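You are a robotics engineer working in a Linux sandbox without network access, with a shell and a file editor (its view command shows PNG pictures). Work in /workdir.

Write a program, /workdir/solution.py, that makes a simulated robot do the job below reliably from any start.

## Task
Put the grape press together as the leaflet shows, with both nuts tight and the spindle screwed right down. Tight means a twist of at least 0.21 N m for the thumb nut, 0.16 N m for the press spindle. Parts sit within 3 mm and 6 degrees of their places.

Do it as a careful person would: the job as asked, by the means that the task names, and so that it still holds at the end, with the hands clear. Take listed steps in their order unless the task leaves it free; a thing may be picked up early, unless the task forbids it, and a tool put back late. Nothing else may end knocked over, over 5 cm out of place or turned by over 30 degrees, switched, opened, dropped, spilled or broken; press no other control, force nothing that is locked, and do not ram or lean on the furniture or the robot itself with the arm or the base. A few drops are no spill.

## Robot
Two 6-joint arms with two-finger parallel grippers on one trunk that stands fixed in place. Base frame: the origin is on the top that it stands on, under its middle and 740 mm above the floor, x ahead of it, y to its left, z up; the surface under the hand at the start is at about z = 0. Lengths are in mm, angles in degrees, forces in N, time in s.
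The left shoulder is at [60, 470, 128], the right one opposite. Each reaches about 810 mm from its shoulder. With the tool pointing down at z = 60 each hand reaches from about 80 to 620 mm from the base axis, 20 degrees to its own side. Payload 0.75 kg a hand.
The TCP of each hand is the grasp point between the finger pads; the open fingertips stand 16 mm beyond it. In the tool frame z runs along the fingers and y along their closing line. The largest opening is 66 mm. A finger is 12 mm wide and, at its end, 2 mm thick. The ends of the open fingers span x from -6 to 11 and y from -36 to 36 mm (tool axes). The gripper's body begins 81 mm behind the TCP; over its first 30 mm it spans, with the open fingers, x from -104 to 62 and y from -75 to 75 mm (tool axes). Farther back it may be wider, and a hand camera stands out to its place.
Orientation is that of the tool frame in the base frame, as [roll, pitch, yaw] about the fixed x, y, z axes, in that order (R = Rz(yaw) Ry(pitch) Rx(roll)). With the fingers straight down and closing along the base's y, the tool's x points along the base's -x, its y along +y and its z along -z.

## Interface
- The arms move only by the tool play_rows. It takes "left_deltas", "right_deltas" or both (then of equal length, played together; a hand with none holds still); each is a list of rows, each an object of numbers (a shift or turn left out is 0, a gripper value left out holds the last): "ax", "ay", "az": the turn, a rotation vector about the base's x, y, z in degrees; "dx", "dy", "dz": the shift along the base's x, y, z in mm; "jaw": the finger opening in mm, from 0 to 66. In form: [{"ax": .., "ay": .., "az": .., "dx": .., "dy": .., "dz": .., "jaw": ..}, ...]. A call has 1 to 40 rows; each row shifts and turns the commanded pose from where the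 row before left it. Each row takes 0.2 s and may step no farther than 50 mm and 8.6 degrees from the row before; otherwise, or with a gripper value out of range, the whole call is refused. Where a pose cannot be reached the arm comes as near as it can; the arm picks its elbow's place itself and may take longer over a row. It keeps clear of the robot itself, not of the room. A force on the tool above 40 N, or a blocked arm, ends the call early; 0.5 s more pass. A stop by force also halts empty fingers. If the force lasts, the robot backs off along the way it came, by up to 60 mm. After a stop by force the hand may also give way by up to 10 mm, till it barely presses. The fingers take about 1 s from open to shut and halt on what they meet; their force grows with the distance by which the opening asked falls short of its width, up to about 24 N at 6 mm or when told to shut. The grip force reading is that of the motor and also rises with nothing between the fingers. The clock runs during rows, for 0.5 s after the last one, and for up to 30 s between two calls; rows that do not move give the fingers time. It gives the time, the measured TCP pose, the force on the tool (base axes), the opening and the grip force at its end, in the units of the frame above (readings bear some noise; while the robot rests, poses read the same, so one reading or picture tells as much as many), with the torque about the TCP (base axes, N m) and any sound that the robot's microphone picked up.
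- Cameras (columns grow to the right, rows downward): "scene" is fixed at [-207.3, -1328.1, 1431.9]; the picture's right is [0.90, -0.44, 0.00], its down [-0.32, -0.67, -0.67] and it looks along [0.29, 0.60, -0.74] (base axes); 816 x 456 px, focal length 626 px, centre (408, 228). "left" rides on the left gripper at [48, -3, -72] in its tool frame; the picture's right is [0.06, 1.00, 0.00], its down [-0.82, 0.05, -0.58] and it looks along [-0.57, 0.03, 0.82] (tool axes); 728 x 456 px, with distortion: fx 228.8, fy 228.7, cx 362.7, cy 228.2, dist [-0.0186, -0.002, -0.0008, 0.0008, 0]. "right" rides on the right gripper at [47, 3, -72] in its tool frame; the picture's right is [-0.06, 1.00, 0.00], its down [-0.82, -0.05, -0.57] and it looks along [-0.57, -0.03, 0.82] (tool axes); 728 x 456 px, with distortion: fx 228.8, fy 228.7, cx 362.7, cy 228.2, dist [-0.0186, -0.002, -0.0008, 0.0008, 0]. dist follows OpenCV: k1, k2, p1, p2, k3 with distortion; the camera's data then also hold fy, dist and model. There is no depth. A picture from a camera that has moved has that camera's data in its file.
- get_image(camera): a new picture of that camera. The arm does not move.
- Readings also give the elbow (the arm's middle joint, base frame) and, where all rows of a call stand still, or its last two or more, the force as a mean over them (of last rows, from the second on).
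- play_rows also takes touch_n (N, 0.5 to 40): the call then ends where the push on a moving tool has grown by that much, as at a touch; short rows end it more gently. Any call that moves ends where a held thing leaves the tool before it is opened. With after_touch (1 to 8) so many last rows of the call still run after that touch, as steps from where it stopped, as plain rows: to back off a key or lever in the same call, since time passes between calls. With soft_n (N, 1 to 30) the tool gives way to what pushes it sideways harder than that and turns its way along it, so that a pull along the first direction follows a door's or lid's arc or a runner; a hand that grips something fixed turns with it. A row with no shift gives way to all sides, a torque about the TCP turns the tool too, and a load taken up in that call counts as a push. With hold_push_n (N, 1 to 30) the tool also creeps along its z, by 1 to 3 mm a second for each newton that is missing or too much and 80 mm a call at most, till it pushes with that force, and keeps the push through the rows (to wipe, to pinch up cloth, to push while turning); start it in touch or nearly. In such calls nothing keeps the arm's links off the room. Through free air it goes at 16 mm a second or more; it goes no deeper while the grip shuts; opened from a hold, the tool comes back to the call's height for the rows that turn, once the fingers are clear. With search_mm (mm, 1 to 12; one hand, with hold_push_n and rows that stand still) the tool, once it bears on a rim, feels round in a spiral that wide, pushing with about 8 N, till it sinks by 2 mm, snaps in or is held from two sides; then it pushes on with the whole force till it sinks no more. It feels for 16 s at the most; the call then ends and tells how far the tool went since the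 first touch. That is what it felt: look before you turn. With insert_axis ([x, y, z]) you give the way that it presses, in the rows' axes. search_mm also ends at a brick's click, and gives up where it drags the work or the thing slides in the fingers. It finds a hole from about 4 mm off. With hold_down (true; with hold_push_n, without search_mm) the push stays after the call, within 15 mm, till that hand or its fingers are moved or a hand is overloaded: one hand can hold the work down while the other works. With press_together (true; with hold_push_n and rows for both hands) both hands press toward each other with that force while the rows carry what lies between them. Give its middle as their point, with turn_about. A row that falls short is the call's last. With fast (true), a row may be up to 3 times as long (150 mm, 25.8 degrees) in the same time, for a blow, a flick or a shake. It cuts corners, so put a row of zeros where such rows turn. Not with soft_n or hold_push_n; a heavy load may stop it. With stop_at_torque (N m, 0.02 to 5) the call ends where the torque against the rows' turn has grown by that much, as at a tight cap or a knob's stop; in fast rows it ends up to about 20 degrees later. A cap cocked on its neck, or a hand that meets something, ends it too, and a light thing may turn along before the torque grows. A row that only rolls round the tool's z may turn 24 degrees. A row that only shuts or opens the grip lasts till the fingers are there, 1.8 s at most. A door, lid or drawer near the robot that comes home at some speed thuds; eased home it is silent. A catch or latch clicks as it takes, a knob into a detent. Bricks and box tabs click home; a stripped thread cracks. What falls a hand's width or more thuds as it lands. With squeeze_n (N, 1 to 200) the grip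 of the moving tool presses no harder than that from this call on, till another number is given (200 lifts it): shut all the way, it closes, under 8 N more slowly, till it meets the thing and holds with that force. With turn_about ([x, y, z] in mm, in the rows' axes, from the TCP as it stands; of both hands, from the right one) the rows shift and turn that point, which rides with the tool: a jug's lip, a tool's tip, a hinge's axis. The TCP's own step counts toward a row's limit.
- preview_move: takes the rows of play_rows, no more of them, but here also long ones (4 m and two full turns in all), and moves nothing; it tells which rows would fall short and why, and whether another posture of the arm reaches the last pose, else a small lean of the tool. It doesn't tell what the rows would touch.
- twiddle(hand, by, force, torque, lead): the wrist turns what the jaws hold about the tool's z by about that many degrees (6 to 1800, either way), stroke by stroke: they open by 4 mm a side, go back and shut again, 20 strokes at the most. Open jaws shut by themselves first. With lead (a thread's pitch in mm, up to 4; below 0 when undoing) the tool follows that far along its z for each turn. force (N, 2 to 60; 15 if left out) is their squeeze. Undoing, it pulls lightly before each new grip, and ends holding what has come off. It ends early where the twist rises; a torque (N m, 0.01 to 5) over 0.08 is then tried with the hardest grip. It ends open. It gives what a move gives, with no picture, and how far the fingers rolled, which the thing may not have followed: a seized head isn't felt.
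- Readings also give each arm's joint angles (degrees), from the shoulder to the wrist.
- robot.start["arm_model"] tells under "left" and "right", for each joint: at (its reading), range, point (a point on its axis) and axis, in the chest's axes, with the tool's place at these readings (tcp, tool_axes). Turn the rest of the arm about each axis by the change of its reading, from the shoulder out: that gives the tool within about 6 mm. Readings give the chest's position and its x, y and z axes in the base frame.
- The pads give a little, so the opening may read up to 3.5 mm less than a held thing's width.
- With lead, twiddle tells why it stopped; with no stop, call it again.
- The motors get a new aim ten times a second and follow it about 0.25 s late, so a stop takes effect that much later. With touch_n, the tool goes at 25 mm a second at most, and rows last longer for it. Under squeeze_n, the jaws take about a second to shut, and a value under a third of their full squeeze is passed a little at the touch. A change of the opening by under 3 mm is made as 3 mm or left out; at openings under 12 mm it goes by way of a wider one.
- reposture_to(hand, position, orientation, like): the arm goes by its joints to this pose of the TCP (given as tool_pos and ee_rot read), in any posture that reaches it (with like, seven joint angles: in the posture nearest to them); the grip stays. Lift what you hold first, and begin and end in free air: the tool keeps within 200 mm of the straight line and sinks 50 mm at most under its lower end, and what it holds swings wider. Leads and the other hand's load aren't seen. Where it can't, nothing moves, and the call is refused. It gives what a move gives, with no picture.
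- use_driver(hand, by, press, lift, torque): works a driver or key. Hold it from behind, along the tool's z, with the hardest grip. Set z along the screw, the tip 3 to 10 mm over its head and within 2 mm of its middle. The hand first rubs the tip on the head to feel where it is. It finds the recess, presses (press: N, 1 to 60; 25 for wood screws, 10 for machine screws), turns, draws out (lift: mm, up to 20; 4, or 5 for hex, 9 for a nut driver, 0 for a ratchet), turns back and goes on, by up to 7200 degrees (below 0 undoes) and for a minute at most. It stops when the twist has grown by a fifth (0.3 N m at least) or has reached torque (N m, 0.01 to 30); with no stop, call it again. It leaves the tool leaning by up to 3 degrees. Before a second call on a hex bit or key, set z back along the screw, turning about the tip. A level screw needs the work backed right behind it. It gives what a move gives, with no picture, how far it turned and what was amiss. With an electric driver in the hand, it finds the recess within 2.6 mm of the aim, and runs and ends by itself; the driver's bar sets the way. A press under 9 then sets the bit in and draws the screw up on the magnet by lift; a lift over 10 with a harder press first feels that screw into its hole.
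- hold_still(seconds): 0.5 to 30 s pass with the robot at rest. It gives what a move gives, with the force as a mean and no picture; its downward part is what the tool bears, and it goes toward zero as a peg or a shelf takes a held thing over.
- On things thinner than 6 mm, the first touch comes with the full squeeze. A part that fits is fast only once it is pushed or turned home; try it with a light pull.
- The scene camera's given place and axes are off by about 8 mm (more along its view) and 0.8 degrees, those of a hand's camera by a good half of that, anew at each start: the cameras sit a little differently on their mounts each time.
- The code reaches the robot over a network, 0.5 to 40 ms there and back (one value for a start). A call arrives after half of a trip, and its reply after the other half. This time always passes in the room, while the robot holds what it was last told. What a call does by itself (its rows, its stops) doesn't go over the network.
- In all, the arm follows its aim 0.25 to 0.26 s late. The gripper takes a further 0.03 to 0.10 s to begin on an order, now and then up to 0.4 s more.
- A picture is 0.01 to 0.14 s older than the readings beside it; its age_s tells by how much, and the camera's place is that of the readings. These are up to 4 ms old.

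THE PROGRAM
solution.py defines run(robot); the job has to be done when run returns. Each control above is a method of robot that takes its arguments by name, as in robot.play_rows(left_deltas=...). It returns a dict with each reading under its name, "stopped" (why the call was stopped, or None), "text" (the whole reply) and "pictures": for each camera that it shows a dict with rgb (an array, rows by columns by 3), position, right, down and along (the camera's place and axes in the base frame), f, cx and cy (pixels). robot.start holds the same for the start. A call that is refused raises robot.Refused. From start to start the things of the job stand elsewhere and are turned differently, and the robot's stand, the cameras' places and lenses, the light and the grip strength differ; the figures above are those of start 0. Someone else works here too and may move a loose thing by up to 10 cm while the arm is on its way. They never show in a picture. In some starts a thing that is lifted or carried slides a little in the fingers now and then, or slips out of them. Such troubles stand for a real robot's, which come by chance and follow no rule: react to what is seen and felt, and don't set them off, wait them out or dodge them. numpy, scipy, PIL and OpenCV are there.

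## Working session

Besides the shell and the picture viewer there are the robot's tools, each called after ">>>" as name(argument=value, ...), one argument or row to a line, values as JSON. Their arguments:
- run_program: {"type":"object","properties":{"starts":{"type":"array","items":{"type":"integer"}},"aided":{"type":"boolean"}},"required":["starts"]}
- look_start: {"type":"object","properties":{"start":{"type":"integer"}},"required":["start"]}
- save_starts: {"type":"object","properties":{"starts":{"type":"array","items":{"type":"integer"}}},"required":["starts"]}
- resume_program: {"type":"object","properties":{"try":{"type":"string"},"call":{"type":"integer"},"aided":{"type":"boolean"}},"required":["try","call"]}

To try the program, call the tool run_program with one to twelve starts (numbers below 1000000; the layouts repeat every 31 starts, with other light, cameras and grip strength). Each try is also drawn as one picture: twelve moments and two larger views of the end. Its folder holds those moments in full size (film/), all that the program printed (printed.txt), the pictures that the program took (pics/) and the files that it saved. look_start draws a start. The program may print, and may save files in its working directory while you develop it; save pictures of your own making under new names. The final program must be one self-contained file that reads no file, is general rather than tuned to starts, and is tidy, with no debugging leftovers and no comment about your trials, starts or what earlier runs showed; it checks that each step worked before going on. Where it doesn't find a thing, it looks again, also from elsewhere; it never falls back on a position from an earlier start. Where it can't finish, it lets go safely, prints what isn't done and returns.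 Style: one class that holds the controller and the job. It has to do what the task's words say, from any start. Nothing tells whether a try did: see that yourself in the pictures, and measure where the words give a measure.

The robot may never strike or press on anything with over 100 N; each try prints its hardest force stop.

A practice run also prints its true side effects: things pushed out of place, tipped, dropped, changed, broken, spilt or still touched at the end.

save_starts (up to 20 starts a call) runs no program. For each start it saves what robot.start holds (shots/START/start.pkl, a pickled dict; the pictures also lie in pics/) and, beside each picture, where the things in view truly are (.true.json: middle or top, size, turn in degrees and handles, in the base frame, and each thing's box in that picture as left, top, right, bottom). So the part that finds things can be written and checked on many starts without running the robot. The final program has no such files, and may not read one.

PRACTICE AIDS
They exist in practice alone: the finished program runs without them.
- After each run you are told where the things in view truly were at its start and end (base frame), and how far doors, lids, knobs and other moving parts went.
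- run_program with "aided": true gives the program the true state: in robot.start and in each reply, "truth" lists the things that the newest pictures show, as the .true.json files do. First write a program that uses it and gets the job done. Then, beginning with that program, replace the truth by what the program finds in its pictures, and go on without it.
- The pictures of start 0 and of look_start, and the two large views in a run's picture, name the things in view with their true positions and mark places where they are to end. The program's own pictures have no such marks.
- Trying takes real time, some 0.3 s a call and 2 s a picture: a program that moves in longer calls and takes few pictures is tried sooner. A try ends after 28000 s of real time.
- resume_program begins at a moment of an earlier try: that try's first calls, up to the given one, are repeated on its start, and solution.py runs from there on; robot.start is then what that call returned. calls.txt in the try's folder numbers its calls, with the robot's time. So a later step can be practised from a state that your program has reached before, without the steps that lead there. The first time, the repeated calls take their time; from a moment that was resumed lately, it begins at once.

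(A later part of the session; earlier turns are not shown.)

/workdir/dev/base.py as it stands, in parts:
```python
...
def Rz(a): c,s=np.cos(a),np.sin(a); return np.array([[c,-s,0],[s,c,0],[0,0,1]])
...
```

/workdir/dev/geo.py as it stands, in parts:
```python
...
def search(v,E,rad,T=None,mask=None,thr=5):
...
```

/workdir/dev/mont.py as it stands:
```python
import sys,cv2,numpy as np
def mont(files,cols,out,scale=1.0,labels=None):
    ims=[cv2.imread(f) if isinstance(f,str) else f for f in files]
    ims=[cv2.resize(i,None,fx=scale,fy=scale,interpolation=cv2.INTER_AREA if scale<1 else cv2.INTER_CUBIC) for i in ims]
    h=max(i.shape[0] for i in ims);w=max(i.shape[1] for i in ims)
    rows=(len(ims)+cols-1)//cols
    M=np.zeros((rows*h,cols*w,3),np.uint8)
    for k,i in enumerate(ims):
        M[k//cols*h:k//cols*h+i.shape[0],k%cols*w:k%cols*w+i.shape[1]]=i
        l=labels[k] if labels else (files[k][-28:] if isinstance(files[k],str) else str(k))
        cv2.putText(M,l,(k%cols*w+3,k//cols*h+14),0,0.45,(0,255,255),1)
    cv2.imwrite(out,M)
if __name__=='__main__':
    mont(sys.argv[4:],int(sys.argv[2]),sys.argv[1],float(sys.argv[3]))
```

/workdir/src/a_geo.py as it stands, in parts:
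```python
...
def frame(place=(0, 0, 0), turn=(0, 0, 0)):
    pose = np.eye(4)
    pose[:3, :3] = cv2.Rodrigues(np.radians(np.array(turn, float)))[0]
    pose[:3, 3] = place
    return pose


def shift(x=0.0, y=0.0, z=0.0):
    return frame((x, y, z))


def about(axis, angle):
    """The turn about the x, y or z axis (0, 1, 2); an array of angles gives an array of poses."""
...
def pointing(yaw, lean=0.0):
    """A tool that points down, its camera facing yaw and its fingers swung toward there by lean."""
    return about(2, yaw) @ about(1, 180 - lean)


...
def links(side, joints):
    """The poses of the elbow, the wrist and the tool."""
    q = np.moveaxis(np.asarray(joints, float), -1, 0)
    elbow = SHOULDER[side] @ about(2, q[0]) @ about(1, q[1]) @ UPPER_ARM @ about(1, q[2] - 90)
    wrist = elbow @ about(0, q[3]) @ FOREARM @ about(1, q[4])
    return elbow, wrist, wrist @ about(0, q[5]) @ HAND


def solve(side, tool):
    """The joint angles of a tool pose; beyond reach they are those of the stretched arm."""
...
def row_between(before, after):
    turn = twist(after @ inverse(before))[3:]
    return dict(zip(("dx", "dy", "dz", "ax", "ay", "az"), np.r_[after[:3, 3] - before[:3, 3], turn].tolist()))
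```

```bash
cd /workdir; cat > dev/t.py <<'E'
import pickle,sys,cv2,numpy as np
from mont import mont
L=pickle.load(open('../runs/009_start4/log.pkl','rb'))
for i,(n,k,r) in enumerate(L):
    if r.get('stopped'):
        for n,k,r in L[i-3:i+2]: print(n,list(k),r.get('left_tool_pos'),r.get('left_elbow'),r.get('right_tool_pos'),r.get('right_ee_rot'),r.get('right_joint angles'),r.get('right_force'))
        print(i,L[i][1],L[i][2]['text'][:600])
ims=[]
for s in(4,11):
    L=pickle.load(open(f'../runs/009_start{s}/log.pkl','rb'))
    ims+=[r['pictures'][k['camera']]['rgb'][...,::-1] for n,k,r in L if n=='get_image'][:6]
mont(ims,3,'../tmp/a.png',.7)
print([t for n,k,r in pickle.load(open('../runs/009_start4/log.pkl','rb')) for t in r.get('truth',[]) if not any(w in t['name'] for w in('stave','pan','drain','hoop','pressing'))][:2])
print({t['name'] for s in(1,4,7,9,11,12) for n,k,r in pickle.load(open(f'../runs/009_start{s}/log.pkl','rb')) for t in r.get('truth',[])})
E
cd dev; python t.py
```

```text
get_image ['camera'] None None None None None None
play_rows ['right_deltas'] [342.4, 24.6, 289.3] [161.1, 243.1, 307.1] [350.1, -85.7, 293.9] [165.3, 17.8, 152.0] [59.8, 14.9, 0.0, 60.5, -16.6, 88.6, 83.4] [17.1, -19.1, 7.0]
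get_image ['camera'] None None None None None None
play_rows ['right_deltas'] [342.2, 24.9, 291.4] [161.1, 243.9, 308.0] [346.1, -86.1, 295.7] [166.8, 16.6, 151.9] [59.7, 15.9, 0.0, 58.2, -15.6, 91.5, 83.5] [0.6, 0.5, 1.8]
get_image ['camera'] None None None None None None
66 {'right_deltas': [{'dx': -2.6801870579071, 'dy': 0.9410178155162422, 'dz': -3.1461365883559247, 'ax': -0.6756407756244508, 'ay': 5.914421146260261, 'az': -5.166851919096472}, {'dx': -2.6801870579071, 'dy': 0.9410178155162422, 'dz': -3.1461365883559247, 'ax': -0.6756407756244508, 'ay': 5.914421146260261, 'az': -5.166851919096472}, {'dx': -2.6801870579071, 'dy': 0.9410178155162422, 'dz': -3.1461365883559247, 'ax': -0.6756407756244508, 'ay': 5.914421146260261, 'az': -5.166851919096472}, {'dx': -2.6801870579071, 'dy': 0.9410178155162422, 'dz': -3.1461365883559247, 'ax': -0.6756407756244508, 'ay': 5.914421146260261, 'az': -5.166851919096472}, {'dx': -2.6801870579071, 'dy': 0.9410178155162422, 'dz': -3.1461365883559247, 'ax': -0.6756407756244508, 'ay': 5.914421146260261, 'az': -5.166851919096472}, {'dx': -2.6801870579071, 'dy': 0.9410178155162422, 'dz': -3.1461365883559247, 'ax': -0.6756407756244508, 'ay': 5.914421146260261, 'az': -5.166851919096472}, {'dx': 12.839404582512401, 'dy': 14.488869151128895, 'dz': -31.5734728137424, 'ax': -2.9620478839458175, 'ay': 0.5817410895488095, 'az': 2.466000415760111}, {'dx': 12.839404582512401, 'dy': 14.488869151128895, 'dz': -31.5734728137424, 'ax': -2.9620478839458175, 'ay': 0.5817410895488095, 'az': 2.466000415760111}, {'dx': -0.016274374816589443, 'dy': 0.9660818543218284, 'dz': 0.283179424780883, 'ax': 0.3831348442673121, 'ay': -4.134524412749567, 'az': 5.1161798583990645}, {'dx': -0.005222506878908462, 'dy': 0.9623514106734774, 'dz': 0.29562104172367754, 'ax': 0.4169489730731634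, 'ay': -4.164872357410721, 'az': 5.088735053346851}, {'dx': 0.005935972592453709, 'dy': 0.9585145409010352, 'dz': 0.30797805989112703, 'ax': 0.45039672256109115, 'ay': -4.195194879269221, 'az': 5.060800622262954}, {'dx': 0.01719965731672346, 'dy': 0.9545707090040878, 'dz': 0.3202490909283142, 'ax': 0.48347402170911796, 'ay': -4.22548840408462, 'az': 5.032379570063422}, {'dx': 0.028567125580821084, 'dy': 0.9505193914378367, 'dz': 0.3324327553663693, 'ax': 0.516176847941548, 'ay': -4.255749337726983, 'az': 5.003474950032453}, {'dx': 0.04003694040818573, 'dy': 0.9463600772478458, 'dz': 0.3445276827682733, 'ax': 0.548501227667296, 'ay': -4.285974066608534, 'az': 4.974089863511378}, {'dx': 0.051607649730897265, 'dy': 0.9420922682063804, 'dz': 0.3565325118721603, 'ax': 0.5804432368126707, 'ay': -4.316158958119952, 'az': 4.944227459582351}, {'dx': 0.06327778656378769, 'dy': 0.9377154789438009, 'dz': 0.3684458907325734, 'ax': 0.6119990013477224, 'ay': -4.3463003610715365, 'az': 4.913890934747398}, {'dx': -1.399374374577576, 'dy': 0.11350592957612093, 'dz': -0.30915558463834714, 'ax': 0.3619403583709217, 'ay': -4.068845284617167, 'az': 5.198039405967816}, {'dx': 0.08011714595778585, 'dy': 0.9352719425200746, 'dz': 0.3987259152463025, 'ax': 0.7252338343474748, 'ay': -4.378103232559025, 'az': 4.8756262581977605}, {'dx': 0.09213902864104284, 'dy': 0.930563578382845, 'dz': 0.41042229326865254, 'ax': 0.7558428708688746, 'ay': -4.408322517976746, 'az': 4.843652151987478}, {'dx': 0.10425485715870764, 'dy': 0.9257438800491684, 'dz': 0.4220214248441039, 'ax': 0.7860485015953438, 'ay': -4.438483459484184, 'az': 4.811214917668868}, {'dx': 0.11646308511228654, 'dy': 0.9208124260671582, 'dz': 0.4335220002750475, 'ax': 0.8158470920672132, 'ay': -4.468582300852469, 'az': 4.778318000782896}, {'dx':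 0.12876215220808263, 'dy': 0.9157688086762334, 'dz': 0.44492272006527855, 'ax': 0.8452350611601048, 'ay': -4.498615269934789, 'az': 4.744964892484493}, {'dx': 0.14115048444728018, 'dy': 0.9106126339283378, 'dz': 0.45622229505471523, 'ax': 0.8742088815698853, 'ay': -4.52857857914055, 'az': 4.711159129185898}, {'dx': 0.1536264943172796, 'dy': 0.9053435218093568, 'dz': 0.46741944655508405, 'ax': 0.902765080290989, 'ay': -4.558468425914771, 'az': 4.676904292195898}, {'dx': 0.16618858098763667, 'dy': 0.8999611063566135, 'dz': 0.4785129064836724, 'ax': 0.9309002390879056, 'ay': -4.588280993220546, 'az': 4.6422040073532}, {'dx': 0.17883513050531974, 'dy': 0.8944650357774719, 'dz': 0.4895014174957737, 'ax': 0.9586109949601201, 'ay': -4.618012450026345, 'az': 4.607061944656414}, {'dx': 1.0968689186744314, 'dy': 1.333518402707341, 'dz': 0.8632413606542286, 'ax': 1.1328734799398368, 'ay': -4.819965097680176, 'az': 4.3638573616800596}, {'dx': 0.20798263418902252, 'dy': 0.8792595569098296, 'dz': 0.5068375135244878, 'ax': 0.9812588889658032, 'ay': -4.6925820120633235, 'az': 4.522944995642506}, {'dx': 0.22083325187225, 'dy': 0.8734248698725651, 'dz': 0.5174684361055597, 'ax': 1.007552268704901, 'ay': -4.721912711391023, 'az': 4.486650673899468}, {'dx': 0.2337614833818975, 'dy': 0.8674755950094095, 'dz': 0.5279898107086751, 'ax': 1.0334097310507757, 'ay': -4.7511470016125825, 'az': 4.449930908477242}, {'dx': 0.24676565695187946, 'dy': 0.8614114540140747, 'dz': 0.538400439092868, 'ax': 1.058828205058306, 'ay': -4.780281000658776, 'az': 4.4127895732769495}, {'dx': 0.2598440889481708, 'dy': 0.8552321833693952, 'dz': 0.5486991344939725, 'ax': 1.083804677493653, 'ay': -4.809310815503559, 'az': 4.375230583921868}, {'dx': 0.2729950840781612, 'dy': 0.8489375344503287, 'dz': 0.5588847217478587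, 'ax': 1.1083361932484086, 'ay': -4.83823254267653, 'az': 4.337257897356565}, {'dx': 0.2862169356018285, 'dy': 0.8425272736240004, 'dz': 0.5689560374126472, 'ax': 1.1324198557468108, 'ay': -4.867042268779033, 'az': 4.298875511442052}, {'dx': 0.2995079255454698, 'dy': 0.8360011823510263, 'dz': 0.5789119298908076, 'ax': 1.1560528273453203, 'ay': -4.895736071004118, 'az': 4.260087464546884}, {'dx': 0.0, 'dy': 0.0, 'dz': 0.0, 'ax': 0.31221697732226844, 'ay': -2.030971030174174, 'az': 1.6546452971201302}, {'dx': -0.04219047950618915, 'dy': 0.22104346857346968, 'dz': 0.6090864474964519, 'ax': 0.2955253655288755, 'ay': -0.44823732795800947, 'az': 0.464425258737242}]} time: 80.2
left_tool_pos: [342.2, 24.9, 291.4]
left_ee_rot: [167.6, 20.1, 153.6]
left_force: [1.2, -0.2, 1.8]
left_ft_torque: [-0.17, 0.07, -0.03]
left_finger_gap: 66.0
left_finger_force: 0.1
left_joint angles: [65.9, 42.8, 0.0, 13.4, -24.6, 114.1, 29.6]
left_elbow: [161.1, 243.9, 308.0]
right_tool_pos: [346.1, -86.1, 295.7]
right_ee_rot: [166.8, 16.6, 151.9]
right_force: [0.6, 0.5, 1.8]
right_ft_torque: [0.26, -0.03, 0.06]
right_finger_gap: 66.0
right_finger_force: 0.1
right_joint angles: [59.7, 15.9, 0.0, 58.2, -15.6, 91.5, 83.5]
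right_elbow: [130.0, -349.2, 400.0]
right hand out of reach, a
[]
{'oak stave', 'pressing plate', 'basket hoop', 'drain board', 'grape press pan'}
```

```bash
cd /workdir; cat > dev/t.py <<'E'
import pickle,sys,cv2,numpy as np
for s in(1,4,7,9,11,12):
  L=pickle.load(open(f'../runs/009_start{s}/log.pkl','rb'))
  for i,(n,k,r) in enumerate(L):
    x=[l for l in r['text'].split('\n') if not l.startswith(('time','left_','right_','chest'))]
    if n=='play_rows' and x: print(s,i,len(list(k.values())[0]),x)
L=pickle.load(open('../runs/009_start4/log.pkl','rb'))
for i,(n,k,r) in enumerate(L[:66]):
    if n=='play_rows' and 'left_deltas' in k and i>15: print(i,len(k['left_deltas']),r['left_tool_pos'],r['left_joint angles'])
E
cd dev; python t.py | cut -c1-330 | head -70
```

```text
1 1 6 ["left joints allow a turn about the tool's z of: [220.0, -120.0]"]
1 2 8 ["left joints allow a turn about the tool's z of: [200.0, -140.0]"]
1 3 5 ["right joints allow a turn about the tool's z of: [130.0, -210.0]"]
1 4 2 ["right joints allow a turn about the tool's z of: [140.0, -200.0]"]
1 5 1 ["left joints allow a turn about the tool's z of: [200.0, -140.0]"]
1 7 6 ["left joints allow a turn about the tool's z of: [190.0, -150.0]"]
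1 9 11 ["left joints allow a turn about the tool's z of: [230.0, -110.0]"]
1 11 10 ["left joints allow a turn about the tool's z of: [170.0, -170.0]"]
1 12 1 ["right joints allow a turn about the tool's z of: [140.0, -200.0]"]
1 14 6 ["right joints allow a turn about the tool's z of: [150.0, -190.0]"]
1 16 11 ["right joints allow a turn about the tool's z of: [110.0, -230.0]"]
1 18 10 ["right joints allow a turn about the tool's z of: [170.0, -170.0]"]
1 19 18 ["left joints allow a turn about the tool's z of: [170.0, -170.0]"]
1 21 16 ["left joints allow a turn about the tool's z of: [60.0, -280.0]"]
1 23 7 ["left joints allow a turn about the tool's z of: [50.0, -290.0]"]
1 25 20 ["left joints allow a turn about the tool's z of: [170.0, -170.0]"]
1 27 16 ["left hand out of reach, approached as far as the arm can: row 13 (row 13: the arm would meet the robot's body; short by 7.0 mm and 7.0 degrees)", "left joints allow a turn about the tool's z of: [110.0, -80.0]"]
1 29 9 ["left joints allow a turn about the tool's z of: [280.0, -60.0]"]
1 31 16 ['left hand out of reach, approached as far as the arm can: row 14 (row 14: the arm is stretched; short by 3.0 mm and 7.0 degrees)', "left joints allow a turn about the tool's z of: [200.0, -140.0]"]
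1 33 7 ["left joints allow a turn about the tool's z of: [170.0, -170.0]"]
1 34 1 ["left joints allow a turn about the tool's z of: [170.0, -170.0]"]
1 35 1 ["left joints allow a turn about the tool's z of: [170.0, -170.0]"]
1 36 1 ["left joints allow a turn about the tool's z of: [170.0, -170.0]"]
1 37 1 ["left joints allow a turn about the tool's z of: [170.0, -170.0]"]
1 38 1 ["left joints allow a turn about the tool's z of: [170.0, -170.0]"]
1 39 2 ["left joints allow a turn about the tool's z of: [170.0, -170.0]"]
1 40 1 ["left joints allow a turn about the tool's z of: [170.0, -170.0]"]
1 41 1 ["left joints allow a turn about the tool's z of: [170.0, -170.0]"]
1 42 1 ["left joints allow a turn about the tool's z of: [170.0, -170.0]"]
1 43 1 ["left joints allow a turn about the tool's z of: [170.0, -170.0]"]
1 44 1 ["left joints allow a turn about the tool's z of: [170.0, -170.0]"]
1 45 2 ["left joints allow a turn about the tool's z of: [170.0, -170.0]"]
1 46 1 ["left joints allow a turn about the tool's z of: [170.0, -170.0]"]
1 47 1 ["left joints allow a turn about the tool's z of: [170.0, -170.0]"]
1 48 1 ["left joints allow a turn about the tool's z of: [170.0, -170.0]"]
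1 49 1 ["left joints allow a turn about the tool's z of: [170.0, -170.0]"]
1 50 1 ["left joints allow a turn about the tool's z of: [170.0, -170.0]"]
1 51 14 ["left joints allow a turn about the tool's z of: [170.0, -170.0]"]
1 52 12 ["right joints allow a turn about the tool's z of: [170.0, -170.0]"]
1 54 17 ["right joints allow a turn about the tool's z of: [50.0, -290.0]"]
1 56 7 ["right joints allow a turn about the tool's z of: [50.0, -290.0]"]
1 58 20 ["right joints allow a turn about the tool's z of: [170.0, -170.0]"]
1 60 17 ["right joints allow a turn about the tool's z of: [290.0, -50.0]"]
1 62 7 ["right joints allow a turn about the tool's z of: [290.0, -50.0]"]
1 64 17 ["right joints allow a turn about the tool's z of: [190.0, -150.0]"]
1 66 9 ["right joints allow a turn about the tool's z of: [250.0, -90.0]"]
1 68 24 ["right joints allow a turn about the tool's z of: [70.0, -270.0]"]
1 70 15 ["right joints allow a turn about the tool's z of: [170.0, -170.0]"]
1 71 1 ["right joints allow a turn about the tool's z of: [170.0, -170.0]"]
1 72 1 ["right joints allow a turn about the tool's z of: [170.0, -170.0]"]
1 73 1 ["right joints allow a turn about the tool's z of: [170.0, -170.0]"]
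1 74 1 ["right joints allow a turn about the tool's z of: [170.0, -170.0]"]
1 75 1 ["right joints allow a turn about the tool's z of: [170.0, -170.0]"]
1 76 2 ["right joints allow a turn about the tool's z of: [170.0, -170.0]"]
1 77 1 ["right joints allow a turn about the tool's z of: [170.0, -170.0]"]
1 78 1 ["right joints allow a turn about the tool's z of: [170.0, -170.0]"]
1 79 1 ["right joints allow a turn about the tool's z of: [170.0, -170.0]"]
1 80 1 ["right joints allow a turn about the tool's z of: [170.0, -170.0]"]
1 81 1 ["right joints allow a turn about the tool's z of: [170.0, -170.0]"]
1 82 2 ["right joints allow a turn about the tool's z of: [170.0, -170.0]"]
1 83 1 ["right joints allow a turn about the tool's z of: [170.0, -170.0]"]
1 84 1 ["right joints allow a turn about the tool's z of: [170.0, -170.0]"]
1 85 1 ["right joints allow a turn about the tool's z of: [170.0, -170.0]"]
1 86 1 ["right joints allow a turn about the tool's z of: [170.0, -170.0]"]
1 87 1 ["right joints allow a turn about the tool's z of: [170.0, -170.0]"]
1 88 13 ["right joints allow a turn about the tool's z of: [170.0, -170.0]"]
4 1 6 ["left joints allow a turn about the tool's z of: [220.0, -120.0]"]
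4 2 6 ["left joints allow a turn about the tool's z of: [200.0, -140.0]"]
4 3 6 ["right joints allow a turn about the tool's z of: [120.0, -220.0]"]
4 4 7 ["right joints allow a turn about the tool's z of: [140.0, -200.0]"]Traceback (most recent call last):
  File "/workdir/dev/t.py", line 6, in <module>
    if n=='play_rows' and x: print(s,i,len(list(k.values())[0]),x)
                             ~~~~~^^^^^^^^^^^^^^^^^^^^^^^^^^^^^^^^
BrokenPipeError: [Errno 32] Broken pipe
```

```bash
cd /workdir; cat > dev/t.py <<'E'
import pickle,sys,cv2,numpy as np
for s in(1,4,7,9,11,12):
  L=pickle.load(open(f'../runs/009_start{s}/log.pkl','rb'))
  for i,(n,k,r) in enumerate(L):
    x=[l for l in r['text'].split('\n') if not l.startswith(('time','left_','right_','chest')) and 'allow a turn' not in l]
    if n=='play_rows' and x:
        h=list(k)[0][:-7];print(s,i,len(list(k.values())[0]),x[0][-90:],r[h+'_joint angles'],r[h+'_tool_pos'])
E
cd dev; python t.py | cut -c1-330 | head -30
```

```text
1 27 16 can: row 13 (row 13: the arm would meet the robot's body; short by 7.0 mm and 7.0 degrees) [76.6, 24.7, 0.0, 52.6, -23.5, 79.4, 91.4] [263.3, -44.8, 273.8]
1 31 16 far as the arm can: row 14 (row 14: the arm is stretched; short by 3.0 mm and 7.0 degrees) [60.4, 45.0, 0.0, 15.9, 3.1, 100.2, 27.3] [337.3, -40.4, 256.0]
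4 33 10  can: row 8 (row 8: the arm would meet the robot's body; short by 13.0 mm and 5.0 degrees) [76.4, 35.7, 0.0, 33.0, -29.2, 103.9, 64.7] [273.9, -13.1, 270.7]
4 35 23  far as the arm can: row 6 (row 6: the arm is stretched; short by 10.0 mm and 7.0 degrees) [66.2, 45.5, 0.0, 14.4, -17.0, 115.2, 26.7] [321.7, 7.8, 254.0]
4 37 10 s far as the arm can: row 1 (row 1: the arm is stretched; short by 9.0 mm and 7.0 degrees) [66.2, 45.1, 0.0, 15.7, -16.8, 114.8, 26.8] [321.1, 8.0, 251.6]
4 38 7  far as the arm can: row 1 (row 1: the arm is stretched; short by 25.0 mm and 5.0 degrees) [66.2, 45.8, 0.0, 14.0, -16.9, 115.7, 26.8] [320.8, 8.5, 253.3]
4 39 7  far as the arm can: row 1 (row 1: the arm is stretched; short by 29.0 mm and 4.0 degrees) [66.2, 46.0, 0.0, 13.5, -16.9, 116.0, 26.7] [320.8, 8.5, 253.2]
4 40 7  far as the arm can: row 1 (row 1: the arm is stretched; short by 34.0 mm and 4.0 degrees) [66.2, 46.0, 0.0, 13.5, -16.9, 116.0, 26.7] [320.8, 8.5, 253.2]
4 41 7  far as the arm can: row 1 (row 1: the arm is stretched; short by 42.0 mm and 4.0 degrees) [66.2, 46.0, 0.0, 13.5, -16.9, 116.0, 26.7] [320.8, 8.5, 253.3]
4 42 11  far as the arm can: row 1 (row 1: the arm is stretched; short by 47.0 mm and 4.0 degrees) [66.2, 45.7, 0.0, 14.3, -16.9, 115.7, 26.8] [320.7, 8.8, 253.2]
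4 43 8  far as the arm can: row 1 (row 1: the arm is stretched; short by 26.0 mm and 3.0 degrees) [66.1, 46.2, 0.0, 13.2, -16.9, 116.2, 26.5] [321.4, 9.1, 253.2]
4 44 9  far as the arm can: row 1 (row 1: the arm is stretched; short by 37.0 mm and 3.0 degrees) [66.1, 46.6, 0.0, 12.3, -17.0, 116.6, 26.4] [321.4, 9.0, 253.3]
4 45 7  far as the arm can: row 1 (row 1: the arm is stretched; short by 38.0 mm and 4.0 degrees) [66.1, 46.8, 0.0, 11.8, -17.0, 116.9, 26.0] [321.3, 8.9, 253.3]
4 46 7  far as the arm can: row 1 (row 1: the arm is stretched; short by 14.0 mm and 3.0 degrees) [66.6, 46.8, 0.0, 11.9, -19.2, 115.8, 25.2] [325.3, 7.9, 255.7]
4 47 7  far as the arm can: row 3 (row 3: the arm is stretched; short by 19.0 mm and 7.0 degrees) [66.7, 44.3, 0.0, 13.5, -19.0, 114.9, 25.8] [322.6, 10.3, 271.4]
4 48 11 s far as the arm can: row 3 (row 3: the arm is stretched; short by 4.0 mm and 1.0 degrees) [67.0, 44.0, 0.0, 14.2, -18.6, 115.1, 26.2] [318.2, 9.4, 270.0]
4 49 11  far as the arm can: row 5 (row 5: the arm is stretched; short by 13.0 mm and 1.0 degrees) [66.0, 43.3, 0.0, 16.4, -21.6, 112.8, 27.1] [336.4, 15.1, 269.7]
4 50 11  far as the arm can: row 3 (row 3: the arm is stretched; short by 17.0 mm and 2.0 degrees) [66.1, 43.6, 0.0, 14.1, -19.7, 114.1, 26.8] [329.8, 13.6, 275.7]
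4 51 12 s far as the arm can: row 4 (row 4: the arm is stretched; short by 4.0 mm and 0.0 degrees) [65.6, 42.3, 0.0, 15.7, -18.5, 113.3, 27.2] [330.2, 15.4, 279.5]
4 52 12  far as the arm can: row 5 (row 5: the arm is stretched; short by 32.0 mm and 4.0 degrees) [65.4, 43.1, 0.0, 13.6, -18.3, 114.1, 26.9] [330.5, 15.2, 281.5]
4 53 10  far as the arm can: row 5 (row 5: the arm is stretched; short by 24.0 mm and 4.0 degrees) [65.5, 42.7, 0.0, 14.3, -18.4, 113.8, 27.3] [330.8, 15.6, 281.4]
4 54 7  far as the arm can: row 3 (row 3: the arm is stretched; short by 24.0 mm and 6.0 degrees) [64.1, 41.7, 0.0, 14.3, -16.6, 114.3, 28.5] [335.3, 23.3, 289.2]
4 55 17 s far as the arm can: row 2 (row 2: the arm is stretched; short by 5.0 mm and 2.0 degrees) [67.4, 42.6, 0.0, 16.1, -23.0, 111.9, 27.9] [330.0, 10.2, 280.3]
4 56 16 m can: row 15 (row 15: the arm would meet the other arm; short by 15.0 mm and 1.0 degrees) [50.5, 26.5, 0.0, 39.1, -0.6, 100.2, 1.5] [385.4, -78.1, 300.2]
4 58 16 rm can: row 12 (row 12: the arm would meet the other arm; short by 7.0 mm and 7.0 degrees) [59.7, 15.5, 0.0, 59.9, -16.4, 89.6, 85.6] [349.5, -85.9, 292.2]
4 60 9 arm can: row 1 (row 1: the arm would meet the other arm; short by 17.0 mm and 2.0 degrees) [59.8, 15.5, 0.0, 59.9, -16.4, 89.5, 85.5] [349.3, -85.5, 292.2]
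4 62 15  arm can: row 1 (row 1: the arm would meet the other arm; short by 7.0 mm and 5.0 degrees) [59.7, 15.0, 0.0, 60.5, -16.6, 88.7, 83.6] [350.0, -85.8, 293.6]
4 64 31 arm can: row 1 (row 1: the arm would meet the other arm; short by 28.0 mm and 7.0 degrees) [59.8, 14.9, 0.0, 60.5, -16.6, 88.6, 83.4] [350.1, -85.7, 293.9]
4 66 37  arm can: row 1 (row 1: the arm would meet the other arm; short by 2.0 mm and 4.0 degrees) [59.7, 15.9, 0.0, 58.2, -15.6, 91.5, 83.5] [346.1, -86.1, 295.7]
4 68 37 stops so far: 1, the hardest at 40 N [43.3, 18.8, 0.0, 62.9, 43.4, 75.1, -171.1] [348.7, -16.1, 304.7]
```

```bash
cd /workdir/src
cat > x_prev.py <<'E'
import re
def run(robot):
    r=robot.start;h='left'
    T0=frame(r[h+'_tool_pos']);T0[:3,:3]=Rotation.from_euler('xyz',r[h+'_ee_rot'],degrees=True).as_matrix()
    robot.play_rows(right_deltas=[dict(dy=-40.)]*7)
    first=1
    for z in(20,120,220,320):
      for yaw,lean in((-90,0),(0,0),(-170,0),(0,30)):
        out=[]
        for y in(160,80,0):
            A=shift(330,y,z)@pointing(yaw,lean)
            if z>300 and y<50: A=shift(260,y+60,z)@pointing(yaw,lean)
            rows=[row_between(T0,A)]+[dict(dx=-10.)]*30
            t=robot.preview_move(left_deltas=rows)['text']
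            if first: print(t[:900]);first=0
            m=re.search(r'row (\d+): ([^;]*);',t)
            if m:
                B=shift(-10*(int(m[1])-1))@A;e,w,_=links(h,solve(h,B));out.append((B[:2,3].round().tolist(),w[:3,3].round().tolist(),m[2][-12:]))
            else: out.append(None)
        print(z,yaw,lean,out)
E
cat a_geo.py x_prev.py > ../solution.py; cd ..; python - <<'E'
import solution as s, numpy as np
for q in([-76.6,24.7,52.6,23.5,79.4,-91.4],[-76.4,35.7,33,29.2,103.9,-64.7]): print([T[:3,3].round() for T in s.links('left',q)],s.links('left',q)[2][:3,0].round(2))
E
```

```text
[array([102., 295., 375.]), array([170.,  10., 441.]), array([263., -45., 274.])] [-0.87 -0.32 -0.38]
[array([113., 252., 337.]), array([178., -19., 446.]), array([274., -13., 270.])] [-0.88  0.05 -0.48]
```

>>> run_program(
  starts=[12],
  aided=true,
)

```text
start 12: the program ran to its end; ended at 2 s after 49 calls; force stops 0; side effects: none; picture: runs/010_start12/film.png
truly, at the start (base frame, mm): grape press pan middle [340.0, -76.0, 94.0], turned -5.0 degrees; drain board middle [364.0, -360.0, 17.0], turned 109.0 degrees; oak stave middle [174.0, 215.0, 51.0], turned -93.0 degrees; oak stave middle [172.0, 169.0, 51.0], turned -93.0 degrees; oak stave middle [170.0, 123.0, 51.0], turned -93.0 degrees; oak stave middle [228.0, 213.0, 51.0], turned -93.0 degrees; oak stave middle [226.0, 167.0, 51.0], turned -93.0 degrees; oak stave middle [224.0, 121.0, 51.0], turned -93.0 degrees; oak stave middle [161.0, -269.0, 51.0], turned -79.0 degrees; oak stave middle [169.0, -315.0, 51.0], turned -79.0 degrees; oak stave middle [178.0, -360.0, 51.0], turned -79.0 degrees; oak stave middle [214.0, -259.0, 51.0], turned -79.0 degrees; oak stave middle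 [223.0, -305.0, 51.0], turned -79.0 degrees; oak stave middle [231.0, -350.0, 51.0], turned -79.0 degrees; basket hoop middle [420.0, 195.0, 9.0], turned -102.0 degrees; pressing plate middle [520.0, -512.0, 43.0], turned 85.0 degrees
truly, at the end (base frame, mm): grape press pan middle [340.0, -76.0, 94.0], turned -5.0 degrees; drain board middle [364.0, -360.0, 17.0], turned 109.0 degrees; oak stave middle [174.0, 215.0, 51.0], turned -93.0 degrees; oak stave middle [172.0, 169.0, 51.0], turned -93.0 degrees; oak stave middle [170.0, 123.0, 51.0], turned -93.0 degrees; oak stave middle [228.0, 213.0, 51.0], turned -93.0 degrees; oak stave middle [226.0, 167.0, 51.0], turned -93.0 degrees; oak stave middle [224.0, 121.0, 51.0], turned -93.0 degrees; oak stave middle [161.0, -269.0, 51.0], turned -79.0 degrees; oak stave middle [169.0, -315.0, 51.0], turned -79.0 degrees; oak stave middle [178.0, -360.0, 51.0], turned -79.0 degrees; oak stave middle [214.0, -259.0, 51.0], turned -79.0 degrees; oak stave middle [223.0, -305.0, 51.0], turned -79.0 degrees; oak stave middle [231.0, -350.0, 51.0], turned -79.0 degrees; basket hoop middle [420.0, 195.0, 9.0], turned -102.0 degrees; pressing plate middle [520.0, -512.0, 43.0], turned 85.0 degrees
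, 0.0, 220.0], "robot's body")]
20 -170 0 [([120.0, 160.0], [120.0, 160.0, 220.0], "robot's body"), ([140.0, 80.0], [140.0, 80.0, 220.0], "robot's body"), ([160.0, 0.0], [160.0, -0.0, 220.0], "robot's body")]
20 0 30 [([230.0, 160.0], [130.0, 160.0, 193.0], "robot's body"), ([250.0, 80.0], [150.0, 80.0, 193.0], "robot's body"), ([260.0, 0.0], [160.0, 0.0, 193.0], "robot's body")]
120 -90 0 [([120.0, 160.0], [120.0, 160.0, 320.0], "robot's body"), ([140.0, 80.0], [140.0, 80.0, 320.0], "robot's body"), ([160.0, 0.0], [160.0, -0.0, 320.0], "robot's body")]
120 0 0 [([130.0, 160.0], [130.0, 160.0, 320.0], "robot's body"), ([150.0, 80.0], [150.0, 80.0, 320.0], "robot's body"), ([160.0, 0.0], [160.0, -0.0, 320.0], "robot's body")]
120 -170 0 [([120.0, 160.0], [120.0, 160.0, 320.0], "robot's body"), ([140.0, 80.0], [140.0, 80.0, 320.0], "robot's body"), ([160.0, 0.0], [160.0, -0.0, 320.0], "robot's body")]
120 0 30 [([230.0, 160.0], [130.0, 160.0, 293.0], "robot's body"), ([250.0, 80.0], [150.0, 80.0, 293.0], "robot's body"), ([260.0, 0.0], [160.0, 0.0, 293.0], "robot's body")]
220 -90 0 [([120.0, 160.0], [120.0, 160.0, 420.0], "robot's body"), ([140.0, 80.0], [140.0, 80.0, 420.0], "robot's body"), ([330.0, 0.0], [326.0, 7.0, 415.0], 'is stretched')]
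220 0 0 [([130.0, 160.0], [130.0, 160.0, 420.0], "robot's body"), ([150.0, 80.0], [150.0, 80.0, 420.0], "robot's body"), ([330.0, 0.0], [326.0, 7.0, 415.0], 'is stretched')]
220 -170 0 [([120.0, 160.0], [120.0, 160.0, 420.0], "robot's body"), ([140.0, 80.0], [140.0, 80.0, 420.0], "robot's body"), ([330.0, 0.0], [326.0, 7.0, 415.0], 'is stretched')]
220 0 30 [([230.0, 160.0], [130.0, 160.0, 393.0], "robot's body"), ([250.0, 80.0], [150.0, 80.0, 393.0], "robot's body"), ([260.0, 0.0], [160.0, 0.0, 393.0], "robot's body")]
320 -90 0 [([120.0, 160.0], [120.0, 160.0, 520.0], "robot's body"), ([330.0, 80.0], [326.0, 86.0, 514.0], 'he shoulder)'), ([140.0, 60.0], [140.0, 60.0, 520.0], "robot's body")]
320 0 0 [([130.0, 160.0], [130.0, 160.0, 520.0], "robot's body"), ([330.0, 80.0], [326.0, 86.0, 514.0], 'he shoulder)'), ([150.0, 60.0], [150.0, 60.0, 520.0], "robot's body")]
320 -170 0 [([120.0, 160.0], [120.0, 160.0, 520.0], "robot's body"), ([330.0, 80.0], [326.0, 86.0, 514.0], 'he shoulder)'), ([260.0, 60.0], [260.0, 60.0, 520.0], 'he shoulder)')]
320 0 30 [([230.0, 160.0], [130.0, 160.0, 493.0], "robot's body"), ([250.0, 80.0], [150.0, 80.0, 493.0], "robot's body"), ([250.0, 60.0], [150.0, 60.0, 493.0], "robot's body")]
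```

```bash
cd /workdir/src; head -c 1100 ../runs/010_start12/printed.txt; cat > x_prev.py <<'E'
import re
def run(robot):
    r=robot.start;h='left'
    T0=frame(r[h+'_tool_pos']);T0[:3,:3]=Rotation.from_euler('xyz',r[h+'_ee_rot'],degrees=True).as_matrix()
    robot.play_rows(right_deltas=[dict(dy=-40.)]*7)
    for z in(20,200):
      for rad in(150,200,250,300,350,400,450,500):
        P=[shift(60,470)@about(2,-az)@shift(rad,0,z)@pointing(0) for az in np.arange(60,135,2.)]
        rows=[row_between(T0,P[0])]+[row_between(a,b) for a,b in zip(P,P[1:])]
        t=robot.preview_move(left_deltas=rows)['text']
        m=re.findall(r'row (\d+): ([^;]*);',t)
        print(z,rad,[(58+2*int(a),b[-12:]) for a,b in m][:1],len(m))
    for p in((10,152,18),(74,196,18),(106,320,18),(30,172,30)):
        print(p,robot.preview_move(left_deltas=[row_between(T0,shift(*p)@pointing(-90))])['text'][:420])
E
cat a_geo.py x_prev.py > ../solution.py
```

```text
left hand would fall short: row 22, 23, 24, 25, 26, 27, 28, 29, 30, 31 (row 22: the arm would meet the robot's body; short by 9.0 mm and 0.0 degrees; no clear posture reaches the last pose from here; it does with the tool turned by [0.0, 30.0, 0.0] degrees about the base axes)
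20 -90 0 [([120.0, 160.0], [120.0, 160.0, 220.0], "robot's body"), ([140.0, 80.0], [140.0, 80.0, 220.0], "robot's body"), ([160.0, 0.0], [160.0, -0.0, 220.0], "robot's body")]
20 0 0 [([130.0, 160.0], [130.0, 160.0, 220.0], "robot's body"), ([150.0, 80.0], [150.0, 80.0, 220.0], "robot's body"), ([170.0, 0.0], [170.0, 0.0, 220.0], "robot's body")]
20 -170 0 [([120.0, 160.0], [120.0, 160.0, 220.0], "robot's body"), ([140.0, 80.0], [140.0, 80.0, 220.0], "robot's body"), ([160.0, 0.0], [160.0, -0.0, 220.0], "robot's body")]
20 0 30 [([230.0, 160.0], [130.0, 160.0, 193.0], "robot's body"), ([250.0, 80.0], [150.0, 80.0, 193.0], "robot's body"), ([260.0, 0.0], [160.0, 0.0, 193.0], "robot's body")]
120 -90 0 [([120.0, 160.0], [120.0, 160.0, 320.0], "robot's body"), ([140.0, 80.0], [140.0, 80.0, 320.0], "robot's body"),
```

>>> run_program(
  starts=[12],
  aided=true,
)

```text
start 12: the program ran to its end; ended at 2 s after 21 calls; force stops 0; side effects: none; picture: runs/011_start12/film.png
truly, at the start (base frame, mm): grape press pan middle [340.0, -76.0, 94.0], turned -5.0 degrees; drain board middle [364.0, -360.0, 17.0], turned 109.0 degrees; oak stave middle [174.0, 215.0, 51.0], turned -93.0 degrees; oak stave middle [172.0, 169.0, 51.0], turned -93.0 degrees; oak stave middle [170.0, 123.0, 51.0], turned -93.0 degrees; oak stave middle [228.0, 213.0, 51.0], turned -93.0 degrees; oak stave middle [226.0, 167.0, 51.0], turned -93.0 degrees; oak stave middle [224.0, 121.0, 51.0], turned -93.0 degrees; oak stave middle [161.0, -269.0, 51.0], turned -79.0 degrees; oak stave middle [169.0, -315.0, 51.0], turned -79.0 degrees; oak stave middle [178.0, -360.0, 51.0], turned -79.0 degrees; oak stave middle [214.0, -259.0, 51.0], turned -79.0 degrees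; oak stave middle [223.0, -305.0, 51.0], turned -79.0 degrees; oak stave middle [231.0, -350.0, 51.0], turned -79.0 degrees; basket hoop middle [420.0, 195.0, 9.0], turned -102.0 degrees; pressing plate middle [520.0, -512.0, 43.0], turned 85.0 degrees
truly, at the end (base frame, mm): grape press pan middle [340.0, -76.0, 94.0], turned -5.0 degrees; drain board middle [364.0, -360.0, 17.0], turned 109.0 degrees; oak stave middle [174.0, 215.0, 51.0], turned -93.0 degrees; oak stave middle [172.0, 169.0, 51.0], turned -93.0 degrees; oak stave middle [170.0, 123.0, 51.0], turned -93.0 degrees; oak stave middle [228.0, 213.0, 51.0], turned -93.0 degrees; oak stave middle [226.0, 167.0, 51.0], turned -93.0 degrees; oak stave middle [224.0, 121.0, 51.0], turned -93.0 degrees; oak stave middle [161.0, -269.0, 51.0], turned -79.0 degrees; oak stave middle [169.0, -315.0, 51.0], turned -79.0 degrees; oak stave middle [178.0, -360.0, 51.0], turned -79.0 degrees; oak stave middle [214.0, -259.0, 51.0], turned -79.0 degrees; oak stave middle [223.0, -305.0, 51.0], turned -79.0 degrees; oak stave middle [231.0, -350.0, 51.0], turned -79.0 degrees; basket hoop middle [420.0, 195.0, 9.0], turned -102.0 degrees; pressing plate middle [520.0, -512.0, 43.0], turned 85.0 degrees
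20 150 [(80, "robot's body")] 1
20 200 [(80, "robot's body")] 1
20 250 [(80, "robot's body")] 1
20 300 [(80, "robot's body")] 1
20 350 [(78, "robot's body")] 1
20 400 [(78, "robot's body")] 1
20 450 [(78, "robot's body")] 1
20 500 [(78, "robot's body")] 1
200 150 [(80, "robot's body")] 1
200 200 [(80, "robot's body")] 1
200 250 [(80, "robot's body")] 1
200 300 [(80, "robot's body")] 1
200 350 [(78, "robot's body")] 1
200 400 [(78, "robot's body")] 1
200 450 [(78, "robot's body")] 1
200 500 [(78, "robot's body")] 1
(10, 152, 18) left hand would fall short: row 1 (row 1: the arm would meet the robot's body; short by 153.0 mm and 35.0 degrees; no clear posture reaches the last pose from here)
(74, 196, 18) left hand would fall short: row 1 (row 1: the arm would meet the robot's body; short by 71.0 mm and 17.0 degrees; no clear posture reaches the last pose from here; it does with the tool turned by [0.0, 15.0, 0.0] degrees about the base axes)
(106, 320, 18) every row is in reach
(30, 172, 30) left hand would fall short: row 1 (row 1: the arm would meet the robot's body; short by 127.0 mm and 30.0 degrees; no clear posture reaches the last pose from here; it does with the tool turned by [0.0, 30.0, 0.0] degrees about the base axes)
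```

```bash
cd /workdir; head -18 runs/011_start12/printed.txt
```

```text
20 150 [(80, "robot's body")] 1
20 200 [(80, "robot's body")] 1
20 250 [(80, "robot's body")] 1
20 300 [(80, "robot's body")] 1
20 350 [(78, "robot's body")] 1
20 400 [(78, "robot's body")] 1
20 450 [(78, "robot's body")] 1
20 500 [(78, "robot's body")] 1
200 150 [(80, "robot's body")] 1
200 200 [(80, "robot's body")] 1
200 250 [(80, "robot's body")] 1
200 300 [(80, "robot's body")] 1
200 350 [(78, "robot's body")] 1
200 400 [(78, "robot's body")] 1
200 450 [(78, "robot's body")] 1
200 500 [(78, "robot's body")] 1
(10, 152, 18) left hand would fall short: row 1 (row 1: the arm would meet the robot's body; short by 153.0 mm and 35.0 degrees; no clear posture reaches the last pose from here)
(74, 196, 18) left hand would fall short: row 1 (row 1: the arm would meet the robot's body; short by 71.0 mm and 17.0 degrees; no clear posture reaches the last pose from here; it does with the tool turned by [0.0, 15.0, 0.0] degrees about the base axes)
```

```bash
cd /workdir/dev
cat > reach.py <<'E'
import json,numpy as np
from base import Rz
def R2(a): return Rz(np.radians(a))[:2,:2]
S=np.array([[60,470],[60,-470.]])
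a=np.radians(np.arange(0,360,10));out=np.vstack([101*np.c_[np.cos(a),np.sin(a)],[[131,16],[131,-16],[-131,16],[-131,-16],[18,-121],[-18,-121],[116,16],[116,-16],[-116,16],[-116,-16]]])
def room(p,r):
    d=p-S;az=np.degrees(np.arctan2(abs(d[:,1]),d[:,0]));L=np.linalg.norm(d,axis=1)
    return np.minimum(r-L,L*np.sin(np.radians(75-az)))
for s in range(16):
    th={}
    for c in('scene','left','right'):
        for t in json.load(open(f'../shots/{s}/pics/000_{c}.true.json'))['things']: th[(t['name'],)+tuple(t['centre'])]=t
    th=list(th.values());pan=[t for t in th if 'pan' in t['name']][0];yaw=pan['yaw'];c0=np.array(pan['centre'][:2])+R2(yaw)@[0,10]
    st=[t for t in th if 'stave' in t['name']];racks=[]
    for sg in(1,-1):
        g=[t for t in st if (t['centre'][1]-c0[1])*sg>0];P=np.array([t['centre'][:2] for t in g])@R2(g[0]['yaw'])
        racks.append((R2(g[0]['yaw'])@((P.min(0)+P.max(0))/2),g[0]['yaw']))
    def free(c,y):
        P=out@R2(y).T+c;d=[np.linalg.norm(P,axis=1).min()-50]
        for rc,ry in racks: d.append(np.linalg.norm(np.maximum(abs((P-rc)@R2(ry))-[70,43],0),axis=1).min())
        return min(d)
    def marg(c,y):
        d=np.linalg.norm(S-c,axis=1)
        return min(room(c,500).max(),620-d.max(),*[room(c+R2(y)@[k*116,0],512).max() for k in(1,-1)])
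    res=[]
    for dys in([0],[-25,0,25],[-45,45]):
      C=sorted([(-min(marg(np.array([x,y]),yaw+dy),10)+np.hypot(x-c0[0],y-c0[1])/100,x,y,dy) for x in range(150,440,5) for y in range(-150,150,5) for dy in dys])
      f0=min(free(c0,yaw),10)-.1
      for m,x,y,dy in C:
        c=np.array([x,y])
        if all(free(c0+(c-c0)*t,yaw+dy*t)>f0 for t in np.linspace(1,0,12)): res.append((x,y,dy,round(marg(c,yaw+dy)),round(np.linalg.norm(c-c0))));break
    print(s,c0.round(),yaw,round(marg(c0,yaw)),res)
E
python reach.py
```

```text
0 [ 380. -118.] -95.0 -60 [(325, -65, 0, 10, 76), (340, -70, 25, 12, 62), (340, -70, 45, 12, 62)]
1 [ 364. -124.] 82.0 -50 [(325, -60, 0, 11, 75), (340, -70, 25, 12, 59), (340, -70, 45, 12, 59)]
2 [288.  31.] -175.0 -37 [(290, 80, 0, -2, 49), (295, 40, 25, 10, 11), (285, 35, 45, 10, 5)]
3 [308.  71.] 179.0 -29 [(285, 100, 0, 7, 37), (310, 70, 25, 11, 2), (310, 70, 45, 23, 2)]
4 [391.   4.] -11.0 -122 [(280, -40, 0, -15, 119), (320, -55, -25, 10, 92), (285, 35, -45, 10, 110)]
5 [400.  91.] 175.0 -87 [(280, 100, 0, 5, 120), (310, 85, 25, 11, 90), (335, 70, 45, 11, 68)]
6 [287. -53.] 12.0 -45 [(270, -105, 0, 5, 54), (295, -85, -25, 11, 33), (295, -55, -45, 13, 8)]
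7 [ 423. -108.] 87.0 -80 [(310, -85, 0, 4, 115), (215, -120, -25, 10, 208), (230, -115, -45, 9, 193)]
8 [ 424. -126.] 88.0 -78 [(330, -65, 0, 11, 112), (340, -70, 25, 12, 101), (340, -70, 45, 12, 101)]
9 [ 299. -155.] -179.0 -49 [(285, -100, 0, 7, 57), (290, -95, -25, 10, 61), (275, -100, -45, 10, 60)]
10 [384.  39.] -90.0 -39 [(335, 65, 0, 10, 55), (340, 70, -25, 12, 54), (340, 70, -45, 12, 54)]
11 [331.  77.] 172.0 -50 [(275, 105, 0, 6, 62), (305, 85, 25, 12, 27), (330, 75, 45, 12, 2)]
12 [341. -66.] -5.0 -47 [(290, -95, 0, 9, 59), (330, -75, -25, 11, 14), (340, -70, -45, 12, 4)]
13 [357. -37.] -91.0 -25 [(320, -55, 0, 10, 41), (335, -65, 25, 10, 35), (335, -65, 45, 10, 35)]
14 [324. -14.] -168.0 -83 [(270, -95, 0, -2, 98), (285, 35, 25, 10, 63), (310, -50, -45, 11, 39)]
15 [ 266. -112.] -10.0 -9 [(295, -90, 0, 11, 37), (285, -95, -25, 11, 26), (265, -100, -45, 13, 12)]
```

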